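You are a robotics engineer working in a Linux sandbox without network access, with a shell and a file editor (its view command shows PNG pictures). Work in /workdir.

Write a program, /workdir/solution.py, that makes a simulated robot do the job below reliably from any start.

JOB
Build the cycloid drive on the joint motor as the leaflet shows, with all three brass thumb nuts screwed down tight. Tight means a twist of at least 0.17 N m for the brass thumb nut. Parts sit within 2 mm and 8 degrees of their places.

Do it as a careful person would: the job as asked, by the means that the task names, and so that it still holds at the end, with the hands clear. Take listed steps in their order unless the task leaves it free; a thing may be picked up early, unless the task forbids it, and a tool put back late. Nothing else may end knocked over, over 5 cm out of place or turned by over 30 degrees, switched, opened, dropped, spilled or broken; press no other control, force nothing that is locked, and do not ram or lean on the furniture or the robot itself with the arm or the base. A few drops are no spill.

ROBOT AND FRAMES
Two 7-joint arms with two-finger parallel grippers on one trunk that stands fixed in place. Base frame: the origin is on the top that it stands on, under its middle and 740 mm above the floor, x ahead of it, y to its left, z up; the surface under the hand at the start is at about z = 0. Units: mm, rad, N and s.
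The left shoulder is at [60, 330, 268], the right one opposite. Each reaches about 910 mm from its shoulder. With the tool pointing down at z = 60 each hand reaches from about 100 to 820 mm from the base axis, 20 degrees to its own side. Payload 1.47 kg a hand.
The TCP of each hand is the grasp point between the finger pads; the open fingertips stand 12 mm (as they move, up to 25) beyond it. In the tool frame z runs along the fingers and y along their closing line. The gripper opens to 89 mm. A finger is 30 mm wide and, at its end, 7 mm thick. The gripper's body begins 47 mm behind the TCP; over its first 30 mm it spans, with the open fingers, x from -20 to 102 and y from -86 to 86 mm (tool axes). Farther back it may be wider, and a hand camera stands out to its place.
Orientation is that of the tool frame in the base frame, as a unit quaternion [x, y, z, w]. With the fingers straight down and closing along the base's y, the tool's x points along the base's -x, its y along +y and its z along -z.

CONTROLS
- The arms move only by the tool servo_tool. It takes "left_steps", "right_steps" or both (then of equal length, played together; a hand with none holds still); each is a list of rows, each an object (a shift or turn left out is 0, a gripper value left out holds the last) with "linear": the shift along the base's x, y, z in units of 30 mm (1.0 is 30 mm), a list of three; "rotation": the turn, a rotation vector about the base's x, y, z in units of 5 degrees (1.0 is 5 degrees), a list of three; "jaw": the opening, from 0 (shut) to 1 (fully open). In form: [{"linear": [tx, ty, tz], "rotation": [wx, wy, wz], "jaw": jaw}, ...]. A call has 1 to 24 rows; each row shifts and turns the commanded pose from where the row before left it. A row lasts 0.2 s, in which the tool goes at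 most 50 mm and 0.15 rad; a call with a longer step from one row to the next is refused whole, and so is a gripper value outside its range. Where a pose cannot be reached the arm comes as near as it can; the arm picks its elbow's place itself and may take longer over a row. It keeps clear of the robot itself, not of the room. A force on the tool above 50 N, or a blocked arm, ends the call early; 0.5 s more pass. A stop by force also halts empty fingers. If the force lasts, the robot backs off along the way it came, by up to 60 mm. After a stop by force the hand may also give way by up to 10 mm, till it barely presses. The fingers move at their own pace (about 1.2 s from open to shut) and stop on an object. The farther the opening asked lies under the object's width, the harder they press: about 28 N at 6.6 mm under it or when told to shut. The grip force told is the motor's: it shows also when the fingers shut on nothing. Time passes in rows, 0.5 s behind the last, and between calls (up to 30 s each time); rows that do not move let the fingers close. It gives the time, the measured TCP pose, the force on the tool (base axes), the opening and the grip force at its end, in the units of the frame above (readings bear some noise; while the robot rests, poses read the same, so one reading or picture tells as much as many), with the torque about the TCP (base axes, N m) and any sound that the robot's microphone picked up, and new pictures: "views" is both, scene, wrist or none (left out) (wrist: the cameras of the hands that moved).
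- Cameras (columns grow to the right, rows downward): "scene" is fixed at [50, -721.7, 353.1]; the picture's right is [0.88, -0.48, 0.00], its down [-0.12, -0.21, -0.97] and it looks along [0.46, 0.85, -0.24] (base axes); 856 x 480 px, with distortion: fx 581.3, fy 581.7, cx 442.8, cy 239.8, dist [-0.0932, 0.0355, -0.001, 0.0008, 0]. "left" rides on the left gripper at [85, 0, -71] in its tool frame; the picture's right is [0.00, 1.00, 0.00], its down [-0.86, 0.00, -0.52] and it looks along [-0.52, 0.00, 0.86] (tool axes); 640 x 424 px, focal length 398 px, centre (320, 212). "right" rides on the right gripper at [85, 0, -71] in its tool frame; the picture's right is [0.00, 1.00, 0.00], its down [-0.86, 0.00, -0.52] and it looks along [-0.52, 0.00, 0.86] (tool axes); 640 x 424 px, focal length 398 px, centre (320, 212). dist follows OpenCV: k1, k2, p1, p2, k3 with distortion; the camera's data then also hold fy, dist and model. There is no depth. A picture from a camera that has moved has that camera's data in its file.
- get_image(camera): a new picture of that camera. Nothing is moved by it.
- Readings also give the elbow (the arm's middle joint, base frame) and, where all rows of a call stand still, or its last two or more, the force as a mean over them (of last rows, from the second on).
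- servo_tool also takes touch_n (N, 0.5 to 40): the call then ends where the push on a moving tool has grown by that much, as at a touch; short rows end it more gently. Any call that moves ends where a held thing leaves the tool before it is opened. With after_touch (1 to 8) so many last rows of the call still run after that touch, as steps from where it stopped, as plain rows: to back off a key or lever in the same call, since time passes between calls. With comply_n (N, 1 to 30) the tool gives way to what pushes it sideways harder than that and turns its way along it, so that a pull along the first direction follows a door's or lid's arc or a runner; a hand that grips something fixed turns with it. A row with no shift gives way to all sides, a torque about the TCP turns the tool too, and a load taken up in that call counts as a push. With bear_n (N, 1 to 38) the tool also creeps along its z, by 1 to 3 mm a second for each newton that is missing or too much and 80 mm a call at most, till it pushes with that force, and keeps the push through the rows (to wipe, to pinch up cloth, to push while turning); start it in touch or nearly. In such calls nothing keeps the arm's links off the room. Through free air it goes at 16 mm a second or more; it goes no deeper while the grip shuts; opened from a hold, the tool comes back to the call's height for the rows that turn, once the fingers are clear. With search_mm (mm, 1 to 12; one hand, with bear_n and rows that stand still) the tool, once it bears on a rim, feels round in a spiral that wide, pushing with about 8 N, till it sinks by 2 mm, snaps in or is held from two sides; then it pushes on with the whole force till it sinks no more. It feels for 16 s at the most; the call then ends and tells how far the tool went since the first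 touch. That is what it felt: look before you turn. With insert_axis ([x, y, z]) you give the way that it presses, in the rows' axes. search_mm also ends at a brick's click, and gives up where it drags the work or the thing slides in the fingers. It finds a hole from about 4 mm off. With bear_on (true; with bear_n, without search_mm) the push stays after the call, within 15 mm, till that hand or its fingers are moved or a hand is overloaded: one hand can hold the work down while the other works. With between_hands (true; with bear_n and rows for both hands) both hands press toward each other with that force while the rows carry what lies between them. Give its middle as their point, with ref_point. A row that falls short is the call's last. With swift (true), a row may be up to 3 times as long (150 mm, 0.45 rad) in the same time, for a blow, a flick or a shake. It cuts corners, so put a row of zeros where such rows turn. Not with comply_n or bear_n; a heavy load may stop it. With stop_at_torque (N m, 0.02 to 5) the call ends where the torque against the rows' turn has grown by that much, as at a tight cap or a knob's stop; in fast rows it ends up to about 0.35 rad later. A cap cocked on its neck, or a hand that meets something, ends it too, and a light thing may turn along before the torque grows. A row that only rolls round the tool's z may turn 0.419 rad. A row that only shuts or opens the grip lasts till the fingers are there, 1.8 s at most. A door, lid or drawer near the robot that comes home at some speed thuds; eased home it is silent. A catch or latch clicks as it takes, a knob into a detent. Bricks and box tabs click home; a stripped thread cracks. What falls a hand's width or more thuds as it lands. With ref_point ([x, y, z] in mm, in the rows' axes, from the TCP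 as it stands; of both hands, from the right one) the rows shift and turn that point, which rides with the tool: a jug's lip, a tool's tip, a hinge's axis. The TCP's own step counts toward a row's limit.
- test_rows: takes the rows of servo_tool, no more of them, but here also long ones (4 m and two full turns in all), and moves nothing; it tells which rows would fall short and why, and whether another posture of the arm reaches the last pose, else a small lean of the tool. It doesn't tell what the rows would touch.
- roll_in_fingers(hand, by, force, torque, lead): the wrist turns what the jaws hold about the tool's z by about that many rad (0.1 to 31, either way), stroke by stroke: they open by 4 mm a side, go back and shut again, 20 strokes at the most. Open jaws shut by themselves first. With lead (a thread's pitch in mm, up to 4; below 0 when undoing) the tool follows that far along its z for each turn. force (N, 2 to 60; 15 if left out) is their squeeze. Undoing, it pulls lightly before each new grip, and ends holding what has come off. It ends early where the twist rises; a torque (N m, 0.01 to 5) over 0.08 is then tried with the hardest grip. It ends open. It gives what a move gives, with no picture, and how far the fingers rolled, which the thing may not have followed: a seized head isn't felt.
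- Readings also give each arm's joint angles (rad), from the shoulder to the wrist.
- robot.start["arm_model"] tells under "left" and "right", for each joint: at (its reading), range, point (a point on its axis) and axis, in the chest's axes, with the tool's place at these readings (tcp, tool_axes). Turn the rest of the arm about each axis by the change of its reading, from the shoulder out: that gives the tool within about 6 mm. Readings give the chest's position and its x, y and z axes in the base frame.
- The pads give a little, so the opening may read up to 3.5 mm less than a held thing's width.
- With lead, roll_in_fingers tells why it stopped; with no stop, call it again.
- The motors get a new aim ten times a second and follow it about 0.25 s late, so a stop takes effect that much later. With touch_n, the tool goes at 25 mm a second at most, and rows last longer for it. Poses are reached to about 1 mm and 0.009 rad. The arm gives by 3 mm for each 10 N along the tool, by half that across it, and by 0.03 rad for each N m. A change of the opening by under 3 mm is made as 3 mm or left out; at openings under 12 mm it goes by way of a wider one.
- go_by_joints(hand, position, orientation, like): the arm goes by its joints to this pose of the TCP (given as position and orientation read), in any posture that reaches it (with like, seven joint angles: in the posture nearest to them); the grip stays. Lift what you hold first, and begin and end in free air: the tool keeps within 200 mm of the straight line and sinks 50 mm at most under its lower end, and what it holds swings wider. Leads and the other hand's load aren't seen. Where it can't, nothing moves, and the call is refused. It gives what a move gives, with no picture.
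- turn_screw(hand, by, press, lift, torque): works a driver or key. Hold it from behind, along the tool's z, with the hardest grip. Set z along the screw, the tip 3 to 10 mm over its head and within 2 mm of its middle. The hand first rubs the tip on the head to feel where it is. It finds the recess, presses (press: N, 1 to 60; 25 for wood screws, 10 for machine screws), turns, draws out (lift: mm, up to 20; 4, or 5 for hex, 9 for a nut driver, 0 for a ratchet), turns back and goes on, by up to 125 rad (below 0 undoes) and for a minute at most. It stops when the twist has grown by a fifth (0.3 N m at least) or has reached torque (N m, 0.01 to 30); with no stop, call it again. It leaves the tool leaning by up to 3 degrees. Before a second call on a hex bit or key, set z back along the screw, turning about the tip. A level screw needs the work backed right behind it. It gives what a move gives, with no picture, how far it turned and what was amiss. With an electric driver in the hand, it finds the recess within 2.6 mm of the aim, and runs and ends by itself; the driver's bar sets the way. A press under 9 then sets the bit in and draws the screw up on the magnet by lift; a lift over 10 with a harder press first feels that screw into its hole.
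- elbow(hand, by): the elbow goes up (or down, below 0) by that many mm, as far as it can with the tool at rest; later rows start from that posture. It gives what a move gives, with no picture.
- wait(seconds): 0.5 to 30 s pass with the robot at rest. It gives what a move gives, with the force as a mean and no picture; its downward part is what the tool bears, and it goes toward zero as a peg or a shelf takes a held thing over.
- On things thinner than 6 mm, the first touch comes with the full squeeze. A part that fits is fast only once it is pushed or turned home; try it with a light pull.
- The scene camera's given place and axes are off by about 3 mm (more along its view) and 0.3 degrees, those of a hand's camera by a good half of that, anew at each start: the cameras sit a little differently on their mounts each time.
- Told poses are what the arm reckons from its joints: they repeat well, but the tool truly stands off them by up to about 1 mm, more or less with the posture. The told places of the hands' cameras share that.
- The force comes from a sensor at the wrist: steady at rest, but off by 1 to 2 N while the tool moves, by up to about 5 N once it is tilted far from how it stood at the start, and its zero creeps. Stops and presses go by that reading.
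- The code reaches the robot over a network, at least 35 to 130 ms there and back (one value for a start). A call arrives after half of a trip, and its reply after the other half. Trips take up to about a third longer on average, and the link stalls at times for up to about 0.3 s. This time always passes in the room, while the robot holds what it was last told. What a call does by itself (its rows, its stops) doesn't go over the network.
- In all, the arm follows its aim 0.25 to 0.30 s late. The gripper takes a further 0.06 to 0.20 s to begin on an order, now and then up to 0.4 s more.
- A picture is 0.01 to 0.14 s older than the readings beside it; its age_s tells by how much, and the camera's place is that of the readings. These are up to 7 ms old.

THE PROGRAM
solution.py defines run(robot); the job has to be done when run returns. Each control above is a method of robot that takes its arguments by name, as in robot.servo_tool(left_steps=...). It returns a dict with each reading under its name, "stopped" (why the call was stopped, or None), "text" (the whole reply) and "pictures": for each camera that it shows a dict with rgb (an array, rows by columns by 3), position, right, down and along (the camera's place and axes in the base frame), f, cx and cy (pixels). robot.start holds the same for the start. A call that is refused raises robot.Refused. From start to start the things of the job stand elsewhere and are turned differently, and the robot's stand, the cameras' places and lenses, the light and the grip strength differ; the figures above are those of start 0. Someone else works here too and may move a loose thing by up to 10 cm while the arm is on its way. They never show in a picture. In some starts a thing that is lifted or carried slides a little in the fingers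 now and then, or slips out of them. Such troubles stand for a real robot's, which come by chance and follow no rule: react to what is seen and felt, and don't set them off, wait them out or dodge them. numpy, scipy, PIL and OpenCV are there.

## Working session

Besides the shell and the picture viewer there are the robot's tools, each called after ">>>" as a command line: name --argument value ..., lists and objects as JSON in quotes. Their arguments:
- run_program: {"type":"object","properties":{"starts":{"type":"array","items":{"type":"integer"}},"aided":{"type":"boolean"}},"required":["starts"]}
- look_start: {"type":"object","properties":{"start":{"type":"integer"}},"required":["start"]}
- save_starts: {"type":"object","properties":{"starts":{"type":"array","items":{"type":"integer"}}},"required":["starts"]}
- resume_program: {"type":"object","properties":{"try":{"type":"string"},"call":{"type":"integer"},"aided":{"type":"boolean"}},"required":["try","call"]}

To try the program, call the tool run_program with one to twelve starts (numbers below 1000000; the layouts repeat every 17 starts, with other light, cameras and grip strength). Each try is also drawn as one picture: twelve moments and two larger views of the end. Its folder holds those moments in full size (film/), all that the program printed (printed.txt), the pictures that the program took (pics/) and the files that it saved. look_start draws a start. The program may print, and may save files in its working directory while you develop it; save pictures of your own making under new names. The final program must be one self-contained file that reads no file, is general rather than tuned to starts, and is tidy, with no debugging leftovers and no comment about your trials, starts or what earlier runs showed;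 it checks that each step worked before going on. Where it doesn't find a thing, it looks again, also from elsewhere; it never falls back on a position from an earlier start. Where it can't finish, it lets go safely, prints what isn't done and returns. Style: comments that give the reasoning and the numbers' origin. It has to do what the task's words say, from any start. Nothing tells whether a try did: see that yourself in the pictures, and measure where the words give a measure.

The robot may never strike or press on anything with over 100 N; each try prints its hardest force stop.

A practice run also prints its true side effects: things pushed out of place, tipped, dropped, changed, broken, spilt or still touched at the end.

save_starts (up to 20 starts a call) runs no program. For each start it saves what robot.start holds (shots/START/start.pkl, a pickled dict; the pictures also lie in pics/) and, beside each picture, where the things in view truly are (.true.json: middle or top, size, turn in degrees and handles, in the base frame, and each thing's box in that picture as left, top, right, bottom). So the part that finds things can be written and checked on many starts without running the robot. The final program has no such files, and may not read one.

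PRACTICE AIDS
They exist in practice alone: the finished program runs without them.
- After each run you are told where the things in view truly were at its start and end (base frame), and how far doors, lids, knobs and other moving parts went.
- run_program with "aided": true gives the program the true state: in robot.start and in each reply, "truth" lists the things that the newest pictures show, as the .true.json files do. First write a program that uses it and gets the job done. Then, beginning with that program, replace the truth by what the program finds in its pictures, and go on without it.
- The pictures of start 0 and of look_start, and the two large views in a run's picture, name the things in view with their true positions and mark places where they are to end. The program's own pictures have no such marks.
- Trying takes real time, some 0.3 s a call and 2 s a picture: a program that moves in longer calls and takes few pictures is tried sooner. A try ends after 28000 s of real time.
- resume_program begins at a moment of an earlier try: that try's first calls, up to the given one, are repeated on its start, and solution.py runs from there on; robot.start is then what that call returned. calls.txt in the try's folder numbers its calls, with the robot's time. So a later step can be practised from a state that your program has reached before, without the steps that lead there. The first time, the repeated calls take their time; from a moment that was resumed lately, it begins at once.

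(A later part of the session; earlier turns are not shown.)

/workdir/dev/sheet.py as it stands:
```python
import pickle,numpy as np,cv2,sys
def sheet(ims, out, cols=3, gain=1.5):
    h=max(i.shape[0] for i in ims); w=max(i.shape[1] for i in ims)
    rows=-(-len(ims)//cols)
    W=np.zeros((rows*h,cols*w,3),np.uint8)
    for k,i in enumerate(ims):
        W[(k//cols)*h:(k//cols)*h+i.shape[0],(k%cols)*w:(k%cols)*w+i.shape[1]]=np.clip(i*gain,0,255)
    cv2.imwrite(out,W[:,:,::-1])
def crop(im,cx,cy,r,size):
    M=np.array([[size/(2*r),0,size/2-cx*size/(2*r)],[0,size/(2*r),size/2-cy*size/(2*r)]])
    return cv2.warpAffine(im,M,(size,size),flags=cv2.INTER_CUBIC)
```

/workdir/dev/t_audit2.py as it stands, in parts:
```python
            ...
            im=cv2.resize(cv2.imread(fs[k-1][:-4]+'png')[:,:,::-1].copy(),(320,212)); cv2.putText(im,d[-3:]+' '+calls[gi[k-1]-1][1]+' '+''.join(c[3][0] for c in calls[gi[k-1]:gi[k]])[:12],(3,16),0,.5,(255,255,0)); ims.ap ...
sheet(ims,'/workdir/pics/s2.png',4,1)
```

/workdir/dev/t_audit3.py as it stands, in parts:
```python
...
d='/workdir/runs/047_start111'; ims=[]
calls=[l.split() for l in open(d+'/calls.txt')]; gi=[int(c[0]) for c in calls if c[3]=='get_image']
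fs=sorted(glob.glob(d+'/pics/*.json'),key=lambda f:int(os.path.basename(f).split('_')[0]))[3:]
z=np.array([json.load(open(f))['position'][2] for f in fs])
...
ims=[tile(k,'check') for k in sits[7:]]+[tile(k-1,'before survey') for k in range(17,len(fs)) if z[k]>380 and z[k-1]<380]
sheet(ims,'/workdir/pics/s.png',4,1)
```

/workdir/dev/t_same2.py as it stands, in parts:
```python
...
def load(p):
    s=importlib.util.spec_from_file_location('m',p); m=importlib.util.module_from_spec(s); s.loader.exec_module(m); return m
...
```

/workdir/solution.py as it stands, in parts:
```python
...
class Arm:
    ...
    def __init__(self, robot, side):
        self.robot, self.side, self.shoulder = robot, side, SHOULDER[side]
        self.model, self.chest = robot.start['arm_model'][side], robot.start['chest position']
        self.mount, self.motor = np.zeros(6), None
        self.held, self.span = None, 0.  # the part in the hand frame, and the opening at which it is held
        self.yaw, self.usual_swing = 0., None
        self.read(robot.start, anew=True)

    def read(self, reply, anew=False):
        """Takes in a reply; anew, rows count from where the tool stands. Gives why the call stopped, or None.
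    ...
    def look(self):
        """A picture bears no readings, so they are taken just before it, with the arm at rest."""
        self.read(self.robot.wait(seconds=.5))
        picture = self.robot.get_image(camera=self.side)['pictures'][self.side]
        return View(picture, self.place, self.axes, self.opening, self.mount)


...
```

>>> run_program --starts '[121,122,123,124,125,126,127,128,129,130,131,132]'

```text
start 121: the program ran to its end; ended at 1427 s after 725 calls; force stops 0; side effects: none; picture: runs/048_start121/film.png
truly, at the start (base frame, mm): bronze roller middle [523.0, 314.0, 7.0], turned -16.0 degrees; bronze roller middle [448.0, 249.0, 7.0], turned 36.0 degrees; bronze roller middle [379.0, 285.0, 7.0], turned -81.0 degrees; bronze roller middle [397.0, 169.0, 7.0], turned 62.0 degrees; bronze roller middle [289.0, 376.0, 7.0], turned 168.0 degrees; bronze roller middle [224.0, 348.0, 7.0], turned -162.0 degrees; bronze roller middle [415.0, 384.0, 7.0], turned 131.0 degrees; bronze roller middle [487.0, 314.0, 7.0], turned 155.0 degrees; small bearing middle [142.0, -224.0, 7.0], turned 144.0 degrees; large bearing middle [297.0, -312.0, 5.0], turned 156.0 degrees; lobed disc middle [480.0, 131.0, 9.0], turned 68.0 degrees; output hub middle [174.0, -156.0, 25.0], turned 163.0 degrees; three-armed cover middle [435.0, -174.0, 9.0], turned -19.0 degrees; brass thumb nut middle [456.0, 47.0, 7.0], turned -60.0 degrees; brass thumb nut middle [220.0, 113.0, 7.0], turned 155.0 degrees; brass thumb nut middle [347.0, 469.0, 7.0], turned -142.0 degrees
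truly, at the end (base frame, mm): bronze roller middle [375.0, 30.0, 53.0], turned 92.0 degrees; bronze roller middle [335.0, -10.0, 53.0], turned 131.0 degrees; bronze roller middle [295.0, 30.0, 53.0], turned 114.0 degrees; bronze roller middle [364.0, 2.0, 53.0], turned 153.0 degrees; bronze roller middle [307.0, 58.0, 53.0], turned -130.0 degrees; large bearing middle [335.0, 30.0, 74.0], turned -157.0 degrees; lobed disc middle [333.0, 27.0, 55.0], turned 14.0 degrees; output hub middle [335.0, 30.0, 73.0], turned 167.0 degrees; three-armed cover middle [327.0, 43.0, 80.0], turned 30.0 degrees; brass thumb nut middle [398.0, 30.0, 83.0], turned -89.0 degrees; brass thumb nut middle [304.0, 84.0, 83.0], turned 149.0 degrees; brass thumb nut middle [303.0, -25.0, 83.0], turned 116.0 degrees
The drive is built and its three nuts are tight.

start 122: the program ran to its end; ended at 1385 s after 715 calls; force stops 0; side effects: none; picture: runs/048_start122/film.png
truly, at the start (base frame, mm): bronze roller middle [545.0, 184.0, 7.0], turned 163.0 degrees; bronze roller middle [160.0, 367.0, 7.0], turned 73.0 degrees; bronze roller middle [482.0, 256.0, 7.0], turned 147.0 degrees; bronze roller middle [436.0, 323.0, 7.0], turned -34.0 degrees; bronze roller middle [434.0, 76.0, 7.0], turned -107.0 degrees; bronze roller middle [332.0, 140.0, 7.0], turned -89.0 degrees; bronze roller middle [332.0, 278.0, 7.0], turned 176.0 degrees; bronze roller middle [203.0, 150.0, 7.0], turned -6.0 degrees; small bearing middle [462.0, -9.0, 7.0], turned 89.0 degrees; large bearing middle [400.0, -331.0, 5.0], turned -55.0 degrees; lobed disc middle [218.0, -94.0, 9.0], turned 160.0 degrees; output hub middle [264.0, -262.0, 25.0], turned 79.0 degrees; three-armed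 cover middle [478.0, -127.0, 9.0], turned 100.0 degrees; brass thumb nut middle [507.0, -13.0, 7.0], turned 147.0 degrees; brass thumb nut middle [410.0, 199.0, 7.0], turned -161.0 degrees; brass thumb nut middle [174.0, 201.0, 7.0], turned 103.0 degrees
truly, at the end (base frame, mm): bronze roller middle [295.0, 30.0, 53.0], turned -115.0 degrees; bronze roller middle [363.0, 1.0, 53.0], turned 95.0 degrees; bronze roller middle [335.0, -10.0, 53.0], turned -28.0 degrees; bronze roller middle [375.0, 30.0, 53.0], turned -92.0 degrees; bronze roller middle [363.0, 58.0, 53.0], turned 159.0 degrees; bronze roller middle [307.0, 58.0, 53.0], turned 87.0 degrees; large bearing middle [335.0, 30.0, 74.0], turned -49.0 degrees; lobed disc middle [336.0, 26.0, 55.0], turned 168.0 degrees; output hub middle [335.0, 30.0, 73.0], turned 116.0 degrees; three-armed cover middle [328.0, 16.0, 80.0], turned 150.0 degrees; brass thumb nut middle [398.0, 30.0, 83.0], turned 112.0 degrees; brass thumb nut middle [304.0, 84.0, 83.0], turned 148.0 degrees; brass thumb nut middle [303.0, -25.0, 83.0], turned 74.0 degrees
The drive is built and its three nuts are tight.

start 123: the program ran to its end; ended at 1441 s after 781 calls; force stops 0; side effects: none; picture: runs/048_start123/film.png
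truly, at the start (base frame, mm): bronze roller middle [492.0, -87.0, 7.0], turned 83.0 degrees; bronze roller middle [459.0, 245.0, 7.0], turned -134.0 degrees; bronze roller middle [530.0, 175.0, 7.0], turned -61.0 degrees; bronze roller middle [524.0, 136.0, 7.0], turned -28.0 degrees; bronze roller middle [243.0, 232.0, 7.0], turned 103.0 degrees; bronze roller middle [222.0, 302.0, 7.0], turned 145.0 degrees; bronze roller middle [633.0, 230.0, 7.0], turned -46.0 degrees; bronze roller middle [290.0, 250.0, 7.0], turned -132.0 degrees; small bearing middle [522.0, 34.0, 7.0], turned -115.0 degrees; large bearing middle [194.0, -211.0, 5.0], turned -41.0 degrees; lobed disc middle [245.0, 146.0, 9.0], turned 72.0 degrees; output hub middle [238.0, -103.0, 25.0], turned -160.0 degrees; three-armed cover middle [401.0, -148.0, 9.0], turned -87.0 degrees; brass thumb nut middle [371.0, 343.0, 7.0], turned 103.0 degrees; brass thumb nut middle [449.0, 149.0, 7.0], turned 71.0 degrees; brass thumb nut middle [421.0, 260.0, 7.0], turned -174.0 degrees
truly, at the end (base frame, mm): bronze roller middle [375.0, 30.0, 53.0], turned 31.0 degrees; bronze roller middle [295.0, 30.0, 53.0], turned -174.0 degrees; bronze roller middle [363.0, 58.0, 53.0], turned -111.0 degrees; bronze roller middle [335.0, -10.0, 53.0], turned 130.0 degrees; bronze roller middle [363.0, 2.0, 53.0], turned -10.0 degrees; large bearing middle [335.0, 30.0, 74.0], turned -11.0 degrees; lobed disc middle [334.0, 26.0, 55.0], turned 65.0 degrees; output hub middle [335.0, 30.0, 73.0], turned -142.0 degrees; three-armed cover middle [351.0, 30.0, 80.0], turned -90.0 degrees; brass thumb nut middle [303.0, -25.0, 83.0], turned 29.0 degrees; brass thumb nut middle [398.0, 30.0, 83.0], turned 40.0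 degrees; brass thumb nut middle [304.0, 84.0, 83.0], turned 120.0 degrees
The drive is built and its three nuts are tight.

start 124: the program ran to its end; ended at 1505 s after 778 calls; force stops 0; side effects: none; picture: runs/048_start124/film.png
truly, at the start (base frame, mm): bronze roller middle [304.0, 99.0, 7.0], turned -83.0 degrees; bronze roller middle [175.0, 121.0, 7.0], turned -101.0 degrees; bronze roller middle [399.0, 130.0, 7.0], turned -29.0 degrees; bronze roller middle [292.0, 356.0, 7.0], turned -171.0 degrees; bronze roller middle [466.0, -145.0, 7.0], turned 96.0 degrees; bronze roller middle [223.0, -82.0, 7.0], turned -176.0 degrees; bronze roller middle [205.0, 268.0, 7.0], turned 46.0 degrees; bronze roller middle [481.0, 139.0, 7.0], turned 149.0 degrees; small bearing middle [338.0, -343.0, 7.0], turned 41.0 degrees; large bearing middle [510.0, -24.0, 5.0], turned -77.0 degrees; lobed disc middle [204.0, -177.0, 9.0], turned -154.0 degrees; output hub middle [141.0, -12.0, 25.0], turned 56.0 degrees; three-armed cover middle [458.0, -266.0, 9.0], turned -96.0 degrees; brass thumb nut middle [232.0, 114.0, 7.0], turned 88.0 degrees; brass thumb nut middle [150.0, 233.0, 7.0], turned -90.0 degrees; brass thumb nut middle [212.0, 325.0, 7.0], turned -21.0 degrees
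truly, at the end (base frame, mm): bronze roller middle [375.0, -20.0, 53.0], turned -142.0 degrees; bronze roller middle [295.0, -20.0, 53.0], turned -124.0 degrees; bronze roller middle [363.0, -49.0, 53.0], turned -133.0 degrees; bronze roller middle [307.0, 8.0, 53.0], turned 126.0 degrees; bronze roller middle [363.0, 8.0, 53.0], turned -124.0 degrees; bronze roller middle [335.0, -60.0, 53.0], turned 54.0 degrees; bronze roller middle [307.0, -49.0, 53.0], turned 119.0 degrees; large bearing middle [335.0, -20.0, 74.0], turned -175.0 degrees; lobed disc middle [335.0, -22.0, 55.0], turned -38.0 degrees; output hub middle [335.0, -20.0, 73.0], turned 64.0 degrees; three-armed cover middle [350.0, -20.0, 80.0], turned -90.0 degrees; brass thumb nut middle [398.0, -20.0, 83.0], turned 94.0 degrees; brass thumb nut middle [304.0, 34.0, 83.0], turned -124.0 degrees; brass thumb nut middle [303.0, -75.0, 83.0], turned -102.0 degrees
The drive is built and its three nuts are tight.

start 125: the program ran to its end; ended at 1390 s after 712 calls; force stops 0; side effects: none; picture: runs/048_start125/film.png
truly, at the start (base frame, mm): bronze roller middle [286.0, 249.0, 7.0], turned 40.0 degrees; bronze roller middle [412.0, 161.0, 7.0], turned 3.0 degrees; bronze roller middle [439.0, 334.0, 7.0], turned 61.0 degrees; bronze roller middle [181.0, 122.0, 7.0], turned -127.0 degrees; bronze roller middle [214.0, -71.0, 7.0], turned 75.0 degrees; bronze roller middle [451.0, -24.0, 7.0], turned 50.0 degrees; bronze roller middle [357.0, 201.0, 7.0], turned -177.0 degrees; bronze roller middle [136.0, 199.0, 7.0], turned 85.0 degrees; small bearing middle [222.0, 50.0, 7.0], turned -180.0 degrees; large bearing middle [161.0, -21.0, 5.0], turned -76.0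 degrees; lobed disc middle [238.0, -178.0, 9.0], turned -148.0 degrees; output hub middle [442.0, -303.0, 25.0], turned -87.0 degrees; three-armed cover middle [417.0, -183.0, 9.0], turned 15.0 degrees; brass thumb nut middle [570.0, 298.0, 7.0], turned -166.0 degrees; brass thumb nut middle [469.0, 226.0, 7.0], turned 23.0 degrees; brass thumb nut middle [462.0, 29.0, 7.0], turned 148.0 degrees
truly, at the end (base frame, mm): bronze roller middle [363.0, 58.0, 53.0], turned -4.0 degrees; bronze roller middle [364.0, 1.0, 53.0], turned 99.0 degrees; bronze roller middle [295.0, 30.0, 53.0], turned -149.0 degrees; bronze roller middle [375.0, 30.0, 53.0], turned 43.0 degrees; bronze roller middle [306.0, 58.0, 53.0], turned -79.0 degrees; bronze roller middle [335.0, -10.0, 53.0], turned 100.0 degrees; large bearing middle [335.0, 30.0, 74.0], turned -69.0 degrees; lobed disc middle [335.0, 29.0, 55.0], turned -88.0 degrees; output hub middle [335.0, 30.0, 73.0], turned -35.0 degrees; three-armed cover middle [327.0, 43.0, 80.0], turned 30.0 degrees; brass thumb nut middle [303.0, -25.0, 83.0], turned 42.0 degrees; brass thumb nut middle [304.0, 84.0, 83.0], turned -47.0 degrees; brass thumb nut middle [398.0, 30.0, 83.0], turned 124.0 degrees
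The drive is built and its three nuts are tight.

start 126: the program ran to its end; ended at 1392 s after 685 calls; force stops 0; side effects: none; picture: runs/048_start126/film.png
truly, at the start (base frame, mm): bronze roller middle [513.0, 153.0, 7.0], turned 140.0 degrees; bronze roller middle [417.0, 346.0, 7.0], turned 89.0 degrees; bronze roller middle [234.0, 119.0, 7.0], turned 41.0 degrees; bronze roller middle [316.0, 421.0, 7.0], turned 105.0 degrees; bronze roller middle [449.0, 231.0, 7.0], turned -173.0 degrees; bronze roller middle [505.0, 92.0, 7.0], turned -112.0 degrees; small bearing middle [459.0, 20.0, 7.0], turned 28.0 degrees; large bearing middle [382.0, -236.0, 5.0], turned -10.0 degrees; lobed disc middle [501.0, -83.0, 9.0], turned 169.0 degrees; output hub middle [400.0, -108.0, 25.0], turned 35.0 degrees; three-armed cover middle [246.0, -39.0, 9.0], turned -100.0 degrees; brass thumb nut middle [463.0, 287.0, 7.0], turned -166.0 degrees; brass thumb nut middle [505.0, 6.0, 7.0], turned 107.0 degrees; brass thumb nut middle [297.0, 303.0, 7.0], turned 42.0 degrees; cycloid drive leaflet middle [664.0, 130.0, 133.0], turned -90.0 degrees
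truly, at the end (base frame, mm): bronze roller middle [307.0, 158.0, 53.0], turned -78.0 degrees; bronze roller middle [363.0, 101.0, 53.0], turned -84.0 degrees; bronze roller middle [306.0, 102.0, 53.0], turned 7.0 degrees; bronze roller middle [375.0, 130.0, 53.0], turned 41.0 degrees; bronze roller middle [335.0, 89.0, 53.0], turned 67.0 degrees; bronze roller middle [364.0, 158.0, 53.0], turned 164.0 degrees; bronze roller middle [295.0, 130.0, 53.0], turned 53.0 degrees; bronze roller middle [335.0, 170.0, 53.0], turned -68.0 degrees; large bearing middle [335.0, 130.0, 74.0], turned -10.0 degrees; lobed disc middle [336.0, 127.0, 55.0], turned -143.0 degrees; output hub middle [335.0, 130.0, 73.0], turned 63.0 degrees; three-armed cover middle [350.0, 130.0, 80.0], turned -90.0 degrees; brass thumb nut middle [304.0, 184.0, 83.0], turned 169.0 degrees; brass thumb nut middle [304.0, 75.0, 83.0], turned 97.0 degrees; brass thumb nut middle [398.0, 130.0, 83.0], turned -12.0 degrees; cycloid drive leaflet middle [664.0, 130.0, 133.0], turned -90.0 degrees
The drive is built and its three nuts are tight.

start 127: the program ran to its end; ended at 1613 s after 919 calls; force stops 0; side effects: none; picture: runs/048_start127/film.png
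truly, at the start (base frame, mm): bronze roller middle [362.0, 112.0, 7.0], turned -8.0 degrees; bronze roller middle [179.0, 27.0, 7.0], turned -47.0 degrees; bronze roller middle [219.0, 186.0, 7.0], turned -169.0 degrees; bronze roller middle [278.0, 171.0, 7.0], turned 146.0 degrees; bronze roller middle [191.0, -46.0, 7.0], turned 39.0 degrees; bronze roller middle [212.0, -7.0, 7.0], turned 81.0 degrees; bronze roller middle [418.0, 314.0, 7.0], turned -123.0 degrees; bronze roller middle [318.0, 129.0, 7.0], turned 51.0 degrees; small bearing middle [480.0, -165.0, 7.0], turned -70.0 degrees; large bearing middle [235.0, -295.0, 5.0], turned 107.0 degrees; lobed disc middle [494.0, -40.0, 9.0], turned -179.0 degrees; output hub middle [123.0, -213.0, 25.0], turned 66.0 degrees; three-armed cover middle [398.0, -293.0, 9.0], turned -36.0 degrees; brass thumb nut middle [377.0, -136.0, 7.0], turned -143.0 degrees; brass thumb nut middle [306.0, 225.0, 7.0], turned 3.0 degrees; cycloid drive leaflet middle [647.0, -45.0, 133.0], turned -90.0 degrees
truly, at the end (base frame, mm): bronze roller middle [295.0, -20.0, 53.0], turned -51.0 degrees; bronze roller middle [335.0, -60.0, 53.0], turned -147.0 degrees; bronze roller middle [306.0, -49.0, 53.0], turned 111.0 degrees; bronze roller middle [375.0, -20.0, 53.0], turned 87.0 degrees; bronze roller middle [363.0, -49.0, 53.0], turned -100.0 degrees; bronze roller middle [306.0, 8.0, 53.0], turned -4.0 degrees; large bearing middle [335.0, -20.0, 74.0], turned 130.0 degrees; lobed disc middle [335.0, -24.0, 55.0], turned 115.0 degrees; output hub middle [335.0, -20.0, 73.0], turned 63.0 degrees; three-armed cover middle [327.0, -7.0, 80.0], turned 31.0 degrees; brass thumb nut middle [398.0, -20.0, 83.0], turned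 -82.0 degrees; brass thumb nut middle [303.0, -75.0, 83.0], turned -19.0 degrees; brass thumb nut middle [304.0, 34.0, 83.0], turned -40.0 degrees
The drive is built and its three nuts are tight.

start 128: the program ran to its end; ended at 1625 s after 829 calls; force stops 0; side effects: none; picture: runs/048_start128/film.png
truly, at the start (base frame, mm): bronze roller middle [286.0, -186.0, 7.0], turned -135.0 degrees; bronze roller middle [183.0, 246.0, 7.0], turned 90.0 degrees; bronze roller middle [283.0, 81.0, 7.0], turned 161.0 degrees; bronze roller middle [436.0, 47.0, 7.0], turned -27.0 degrees; bronze roller middle [522.0, -46.0, 7.0], turned 87.0 degrees; bronze roller middle [149.0, 239.0, 7.0], turned -121.0 degrees; bronze roller middle [233.0, 250.0, 7.0], turned -108.0 degrees; bronze roller middle [299.0, 304.0, 7.0], turned -176.0 degrees; small bearing middle [326.0, -372.0, 7.0], turned 36.0 degrees; large bearing middle [215.0, -81.0, 5.0], turned -64.0 degrees; lobed disc middle [158.0, 38.0, 9.0], turned -93.0 degrees; output hub middle [147.0, -242.0, 25.0], turned 176.0 degrees; three-armed cover middle [421.0, -329.0, 9.0], turned -85.0 degrees; brass thumb nut middle [380.0, 209.0, 7.0], turned 148.0 degrees; brass thumb nut middle [514.0, 38.0, 7.0], turned -135.0 degrees; brass thumb nut middle [460.0, -91.0, 7.0], turned -94.0 degrees
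truly, at the end (base frame, mm): bronze roller middle [375.0, -70.0, 53.0], turned -165.0 degrees; bronze roller middle [307.0, -98.0, 53.0], turned -3.0 degrees; bronze roller middle [363.0, -42.0, 53.0], turned -50.0 degrees; bronze roller middle [307.0, -42.0, 53.0], turned 161.0 degrees; bronze roller middle [335.0, -110.0, 53.0], turned -69.0 degrees; bronze roller middle [295.0, -70.0, 53.0], turned -158.0 degrees; bronze roller middle [363.0, -99.0, 53.0], turned -159.0 degrees; large bearing middle [335.0, -70.0, 74.0], turned -168.0 degrees; lobed disc middle [336.0, -72.0, 55.0], turned -142.0 degrees; output hub middle [335.0, -70.0, 73.0], turned -143.0 degrees; three-armed cover middle [351.0, -70.0, 80.0], turned -90.0 degrees; brass thumb nut middle [303.0, -125.0, 83.0], turned 79.0 degrees; brass thumb nut middle [303.0, -16.0, 83.0], turned 66.0 degrees; brass thumb nut middle [398.0, -70.0, 83.0], turned -34.0 degrees
The drive is built and its three nuts are tight.

start 129: the program ran to its end; ended at 2059 s after 1267 calls; force stops 0; side effects: none; picture: runs/048_start129/film.png
truly, at the start (base frame, mm): bronze roller middle [290.0, 248.0, 7.0], turned 171.0 degrees; bronze roller middle [388.0, 290.0, 7.0], turned -88.0 degrees; bronze roller middle [335.0, 340.0, 7.0], turned 146.0 degrees; bronze roller middle [328.0, 465.0, 7.0], turned 103.0 degrees; bronze roller middle [176.0, 21.0, 7.0], turned 165.0 degrees; bronze roller middle [187.0, 318.0, 7.0], turned 63.0 degrees; large bearing middle [163.0, -91.0, 5.0], turned -59.0 degrees; lobed disc middle [86.0, -200.0, 9.0], turned -9.0 degrees; output hub middle [439.0, 23.0, 25.0], turned -67.0 degrees; three-armed cover middle [340.0, -152.0, 9.0], turned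 34.0 degrees; brass thumb nut middle [457.0, 123.0, 7.0], turned 66.0 degrees; brass thumb nut middle [161.0, 95.0, 7.0], turned -116.0 degrees; brass thumb nut middle [271.0, 372.0, 7.0], turned 150.0 degrees; cycloid drive leaflet middle [609.0, 98.0, 133.0], turned -93.0 degrees
truly, at the end (base frame, mm): bronze roller middle [285.0, 120.0, 53.0], turned 144.0 degrees; bronze roller middle [257.0, 108.0, 53.0], turned 167.0 degrees; bronze roller middle [285.0, 40.0, 53.0], turned 124.0 degrees; bronze roller middle [313.0, 51.0, 53.0], turned 111.0 degrees; bronze roller middle [313.0, 108.0, 53.0], turned -105.0 degrees; bronze roller middle [245.0, 80.0, 53.0], turned 148.0 degrees; bronze roller middle [325.0, 80.0, 53.0], turned 83.0 degrees; bronze roller middle [257.0, 52.0, 53.0], turned 17.0 degrees; large bearing middle [285.0, 80.0, 74.0], turned -60.0 degrees; lobed disc middle [285.0, 76.0, 55.0], turned 64.0 degrees; output hub middle [285.0, 80.0, 73.0], turned -142.0 degrees; three-armed cover middle [277.0, 94.0, 80.0], turned 30.0 degrees; brass thumb nut middle [254.0, 134.0, 83.0], turned 129.0 degrees; brass thumb nut middle [348.0, 80.0, 83.0], turned 137.0 degrees; brass thumb nut middle [254.0, 25.0, 83.0], turned 51.0 degrees; cycloid drive leaflet middle [609.0, 98.0, 133.0], turned -93.0 degrees
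The drive is built and its three nuts are tight.

start 130: the program ran to its end; ended at 1463 s after 703 calls; force stops 0; side effects: none; picture: runs/048_start130/film.png
truly, at the start (base frame, mm): bronze roller middle [364.0, 208.0, 7.0], turned -11.0 degrees; bronze roller middle [210.0, 3.0, 7.0], turned -70.0 degrees; bronze roller middle [453.0, 74.0, 7.0], turned 84.0 degrees; bronze roller middle [164.0, 288.0, 7.0], turned 116.0 degrees; bronze roller middle [388.0, -136.0, 7.0], turned -157.0 degrees; bronze roller middle [433.0, 153.0, 7.0], turned 140.0 degrees; bronze roller middle [272.0, 277.0, 7.0], turned -14.0 degrees; bronze roller middle [405.0, 203.0, 7.0], turned 24.0 degrees; small bearing middle [146.0, 20.0, 7.0], turned 179.0 degrees; large bearing middle [167.0, -57.0, 5.0], turned 150.0 degrees; lobed disc middle [295.0, -185.0, 9.0], turned 78.0 degrees; output hub middle [157.0, -246.0, 25.0], turned 108.0 degrees; three-armed cover middle [545.0, -267.0, 9.0], turned 19.0 degrees; brass thumb nut middle [351.0, 130.0, 7.0], turned -42.0 degrees; brass thumb nut middle [404.0, 303.0, 7.0], turned -98.0 degrees; brass thumb nut middle [427.0, 256.0, 7.0], turned -38.0 degrees
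truly, at the end (base frame, mm): bronze roller middle [295.0, -20.0, 53.0], turned -87.0 degrees; bronze roller middle [375.0, -20.0, 53.0], turned -26.0 degrees; bronze roller middle [364.0, 8.0, 53.0], turned 100.0 degrees; bronze roller middle [363.0, -49.0, 53.0], turned 168.0 degrees; bronze roller middle [335.0, 20.0, 53.0], turned -157.0 degrees; bronze roller middle [306.0, 8.0, 53.0], turned -177.0 degrees; bronze roller middle [335.0, -60.0, 53.0], turned -35.0 degrees; large bearing middle [335.0, -20.0, 74.0], turned 128.0 degrees; lobed disc middle [334.0, -22.0, 55.0], turned -39.0 degrees; output hub middle [335.0, -20.0, 73.0], turned 115.0 degrees; three-armed cover middle [327.0, -7.0, 80.0], turned 30.0 degrees; brass thumb nut middle [398.0, -20.0, 83.0], turned -82.0 degrees; brass thumb nut middle [303.0, -75.0, 83.0], turned 177.0 degrees; brass thumb nut middle [304.0, 34.0, 83.0], turned -115.0 degrees; cycloid drive leaflet middle [630.0, 74.0, 133.0], turned -92.0 degrees
The drive is built and its three nuts are tight.

start 131: the program ran to its end; ended at 1464 s after 809 calls; force stops 0; side effects: none; picture: runs/048_start131/film.png
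truly, at the start (base frame, mm): bronze roller middle [417.0, 260.0, 7.0], turned -24.0 degrees; bronze roller middle [312.0, 120.0, 7.0], turned -155.0 degrees; bronze roller middle [495.0, 372.0, 7.0], turned 143.0 degrees; bronze roller middle [209.0, 362.0, 7.0], turned 113.0 degrees; bronze roller middle [444.0, -99.0, 7.0], turned 76.0 degrees; bronze roller middle [162.0, 182.0, 7.0], turned -133.0 degrees; bronze roller middle [351.0, 426.0, 7.0], turned 135.0 degrees; large bearing middle [169.0, 24.0, 5.0], turned 65.0 degrees; lobed disc middle [443.0, 32.0, 9.0], turned -87.0 degrees; output hub middle [160.0, -224.0, 25.0], turned 165.0 degrees; three-armed cover middle [336.0, -223.0, 9.0], turned 84.0 degrees; brass thumb nut middle [350.0, 248.0, 7.0], turned 38.0 degrees; brass thumb nut middle [371.0, 151.0, 7.0], turned 80.0 degrees; brass thumb nut middle [251.0, 242.0, 7.0], turned -25.0 degrees; cycloid drive leaflet middle [619.0, -7.0, 133.0], turned -89.0 degrees
truly, at the end (base frame, mm): bronze roller middle [245.0, -20.0, 53.0], turned -91.0 degrees; bronze roller middle [313.0, 8.0, 53.0], turned -163.0 degrees; bronze roller middle [325.0, -20.0, 53.0], turned 128.0 degrees; bronze roller middle [285.0, -60.0, 53.0], turned 90.0 degrees; bronze roller middle [257.0, -48.0, 53.0], turned -29.0 degrees; bronze roller middle [257.0, 8.0, 53.0], turned 149.0 degrees; bronze roller middle [313.0, -48.0, 53.0], turned 158.0 degrees; large bearing middle [285.0, -20.0, 74.0], turned -33.0 degrees; lobed disc middle [285.0, -22.0, 55.0], turned -90.0 degrees; output hub middle [285.0, -20.0, 73.0], turned -143.0 degrees; three-armed cover middle [278.0, -34.0, 80.0], turned 150.0 degrees; brass thumb nut middle [253.0, -75.0, 83.0], turned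 -32.0 degrees; brass thumb nut middle [348.0, -20.0, 83.0], turned 33.0 degrees; brass thumb nut middle [253.0, 35.0, 83.0], turned -87.0 degrees
The drive is built and its three nuts are tight.

start 132: the program ran to its end; ended at 1520 s after 904 calls; force stops 0; side effects: none; picture: runs/048_start132/film.png
truly, at the start (base frame, mm): bronze roller middle [229.0, 239.0, 7.0], turned 33.0 degrees; bronze roller middle [405.0, -196.0, 7.0], turned -73.0 degrees; bronze roller middle [397.0, 27.0, 7.0], turned -38.0 degrees; bronze roller middle [442.0, 121.0, 7.0], turned 74.0 degrees; bronze roller middle [226.0, -145.0, 7.0], turned 162.0 degrees; bronze roller middle [305.0, 168.0, 7.0], turned -155.0 degrees; bronze roller middle [345.0, 205.0, 7.0], turned 18.0 degrees; bronze roller middle [125.0, 135.0, 7.0], turned 129.0 degrees; small bearing middle [152.0, 3.0, 7.0], turned -133.0 degrees; large bearing middle [253.0, 50.0, 5.0], turned -134.0 degrees; lobed disc middle [487.0, -63.0, 9.0], turned 62.0 degrees; output hub middle [495.0, -291.0, 25.0], turned -57.0 degrees; three-armed cover middle [286.0, -241.0, 9.0], turned -175.0 degrees; brass thumb nut middle [157.0, 58.0, 7.0], turned 35.0 degrees; brass thumb nut middle [299.0, 227.0, 7.0], turned 91.0 degrees; brass thumb nut middle [447.0, 304.0, 7.0], turned 85.0 degrees
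truly, at the end (base frame, mm): bronze roller middle [363.0, -98.0, 53.0], turned -62.0 degrees; bronze roller middle [375.0, -70.0, 53.0], turned -128.0 degrees; bronze roller middle [307.0, -42.0, 53.0], turned 0.0 degrees; bronze roller middle [363.0, -42.0, 53.0], turned -154.0 degrees; bronze roller middle [295.0, -70.0, 53.0], turned 152.0 degrees; bronze roller middle [307.0, -98.0, 53.0], turned -31.0 degrees; bronze roller middle [335.0, -111.0, 53.0], turned -172.0 degrees; large bearing middle [335.0, -70.0, 74.0], turned -165.0 degrees; lobed disc middle [336.0, -75.0, 55.0], turned 116.0 degrees; output hub middle [335.0, -70.0, 73.0], turned 14.0 degrees; three-armed cover middle [328.0, -83.0, 80.0], turned 150.0 degrees; brass thumb nut middle [398.0, -70.0, 83.0], turned -28.0 degrees; brass thumb nut middle [303.0, -16.0, 83.0], turned 45.0 degrees; brass thumb nut middle [303.0, -125.0, 83.0], turned -41.0 degrees
The drive is built and its three nuts are tight.
```

```bash
cd /workdir/dev; cat > t_audit4.py <<'E'
import json,glob,sys,os,numpy as np,cv2
from sheet import *
A=[];B=[]
for d in sorted(glob.glob('/workdir/runs/048_start*')):
    calls=[l.split() for l in open(d+'/calls.txt')]; gi=[int(c[0]) for c in calls if c[3]=='get_image']
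    fs=sorted(glob.glob(d+'/pics/*.json'),key=lambda f:int(os.path.basename(f).split('_')[0]))[3:]
    z=np.array([json.load(open(f))['position'][2] for f in fs])
    def tile(k):
        im=cv2.resize(cv2.imread(fs[k][:-4]+'png')[:,:,::-1].copy(),(300,200)); cv2.putText(im,d[-3:]+' '+calls[gi[k]-1][1]+' '+''.join(c[3][0] for c in calls[gi[k]:gi[min(k+1,len(gi)-1)]])[:14],(3,16),0,.5,(255,255,0)); return im
    sits=[k for k in range(len(fs)) if abs(z[k]-221)<2 or abs(z[k]-241)<2]
    ev=[k-1 for k in range(17,len(fs)) if z[k]>380 and z[k-1]<380]; print(d[-3:],len(sits),len(ev),end='; ')
    A.append(tile(sits[-8])); B+=[tile(k) for k in ev]
sheet(A,'/workdir/pics/s.png',4,1); sheet(B,'/workdir/pics/s2.png',4,1)
E
python3 t_audit4.py; cmp ../solution.py old/core_047.py && echo same
```

```text
121 15 1; 122 16 0; 123 16 0; 124 16 0; 125 15 0; 126 16 1; 127 16 1; 128 16 1; 129 16 4; 130 16 1; 131 16 0; 132 15 2; same
```

View /workdir/pics/s.png

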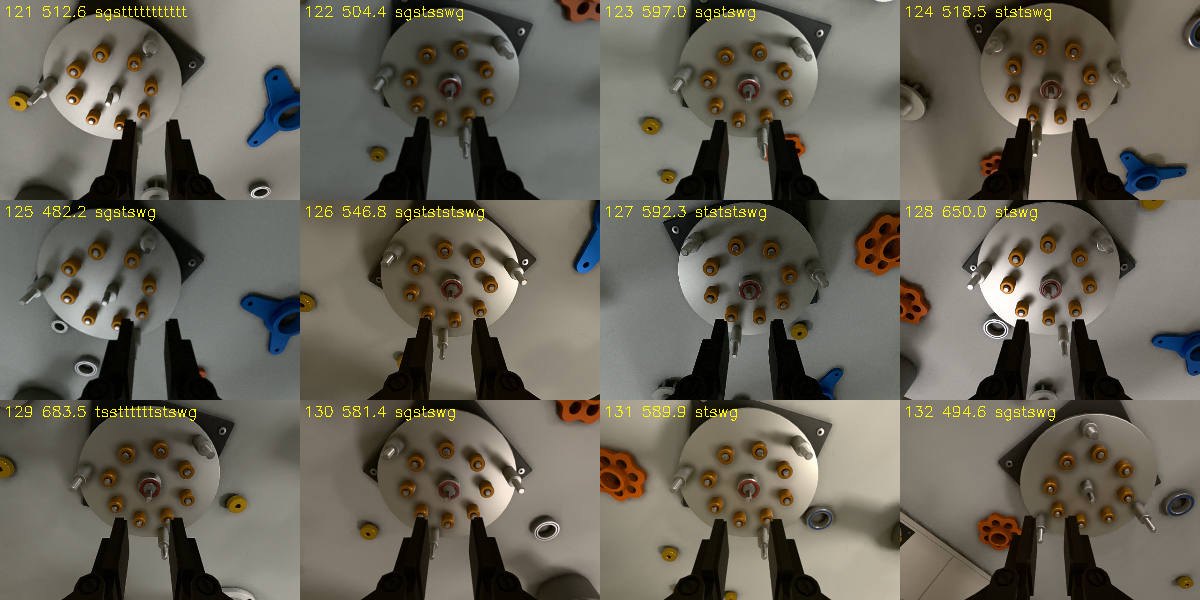

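View /workdir/pics/s2.png

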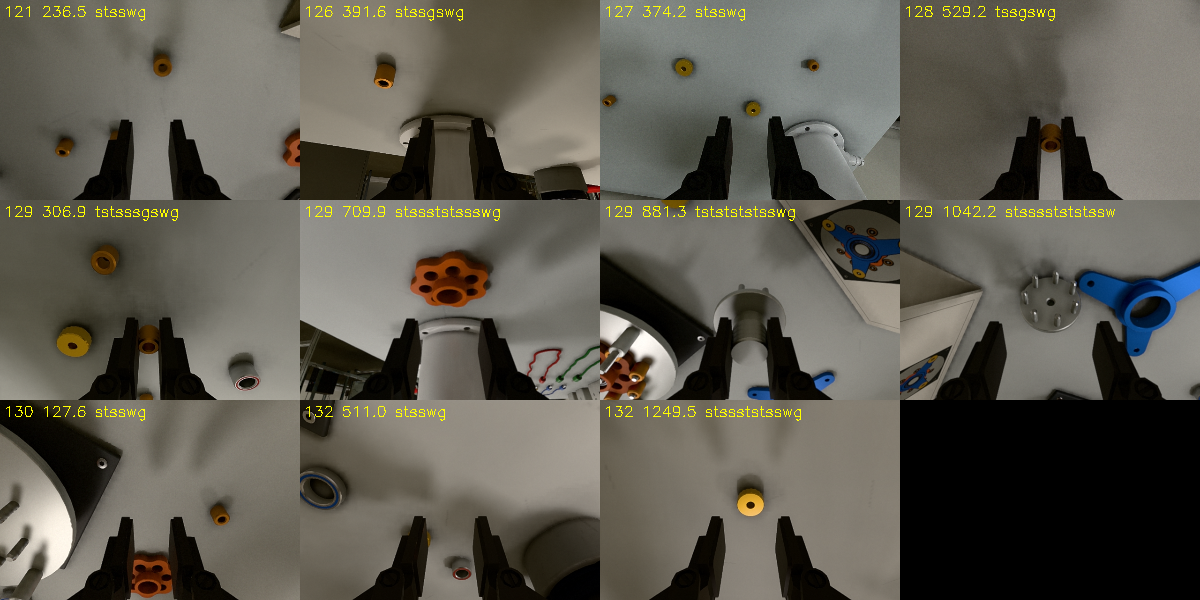

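```bash
cd /workdir/dev; cat > t_audit5.py <<'E'
import json,glob,os,numpy as np,cv2
from sheet import *
A=[]
for s in (121,125,132):
    fs=sorted(glob.glob(f'/workdir/runs/048_start{s}/pics/*.json'),key=lambda f:int(os.path.basename(f).split('_')[0]))[3:]
    z=np.array([json.load(open(f))['position'][2] for f in fs]); sits=[k for k in range(len(fs)) if abs(z[k]-221)<2]
    for k in sits[8:10]:
        im=cv2.resize(cv2.imread(fs[k][:-4]+'png')[:,:,::-1].copy(),(360,238)); cv2.putText(im,str(s),(3,16),0,.5,(255,255,0)); A.append(im)
sheet(A[::2]+A[1::2],'/workdir/pics/s.png',3,1)
E
python3 t_audit5.py; cd ..; python3 -c "import ast;ast.parse(open('solution.py').read())" && grep -c "" solution.py; grep -n -i "trial\|earlier run\|start [0-9]\|debug\|open(" solution.py
```

```text
1507
```

View /workdir/pics/s.png

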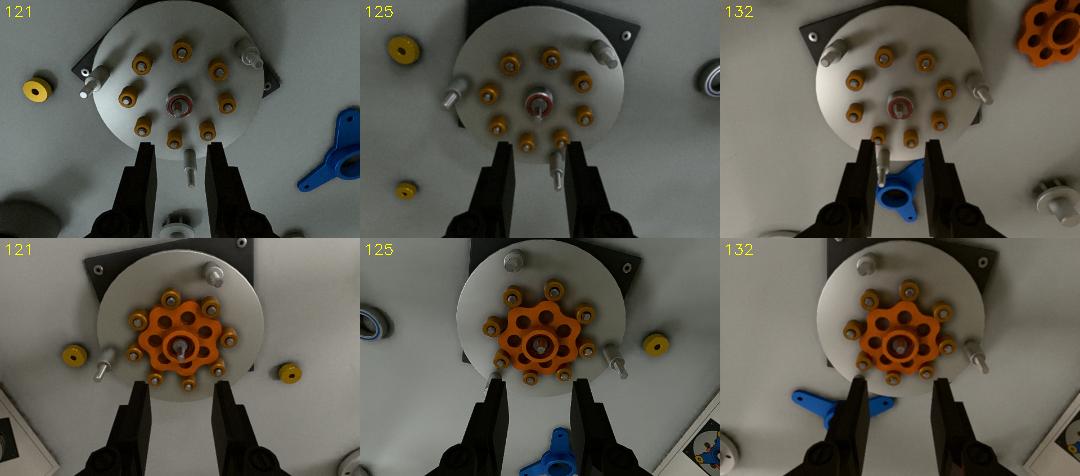

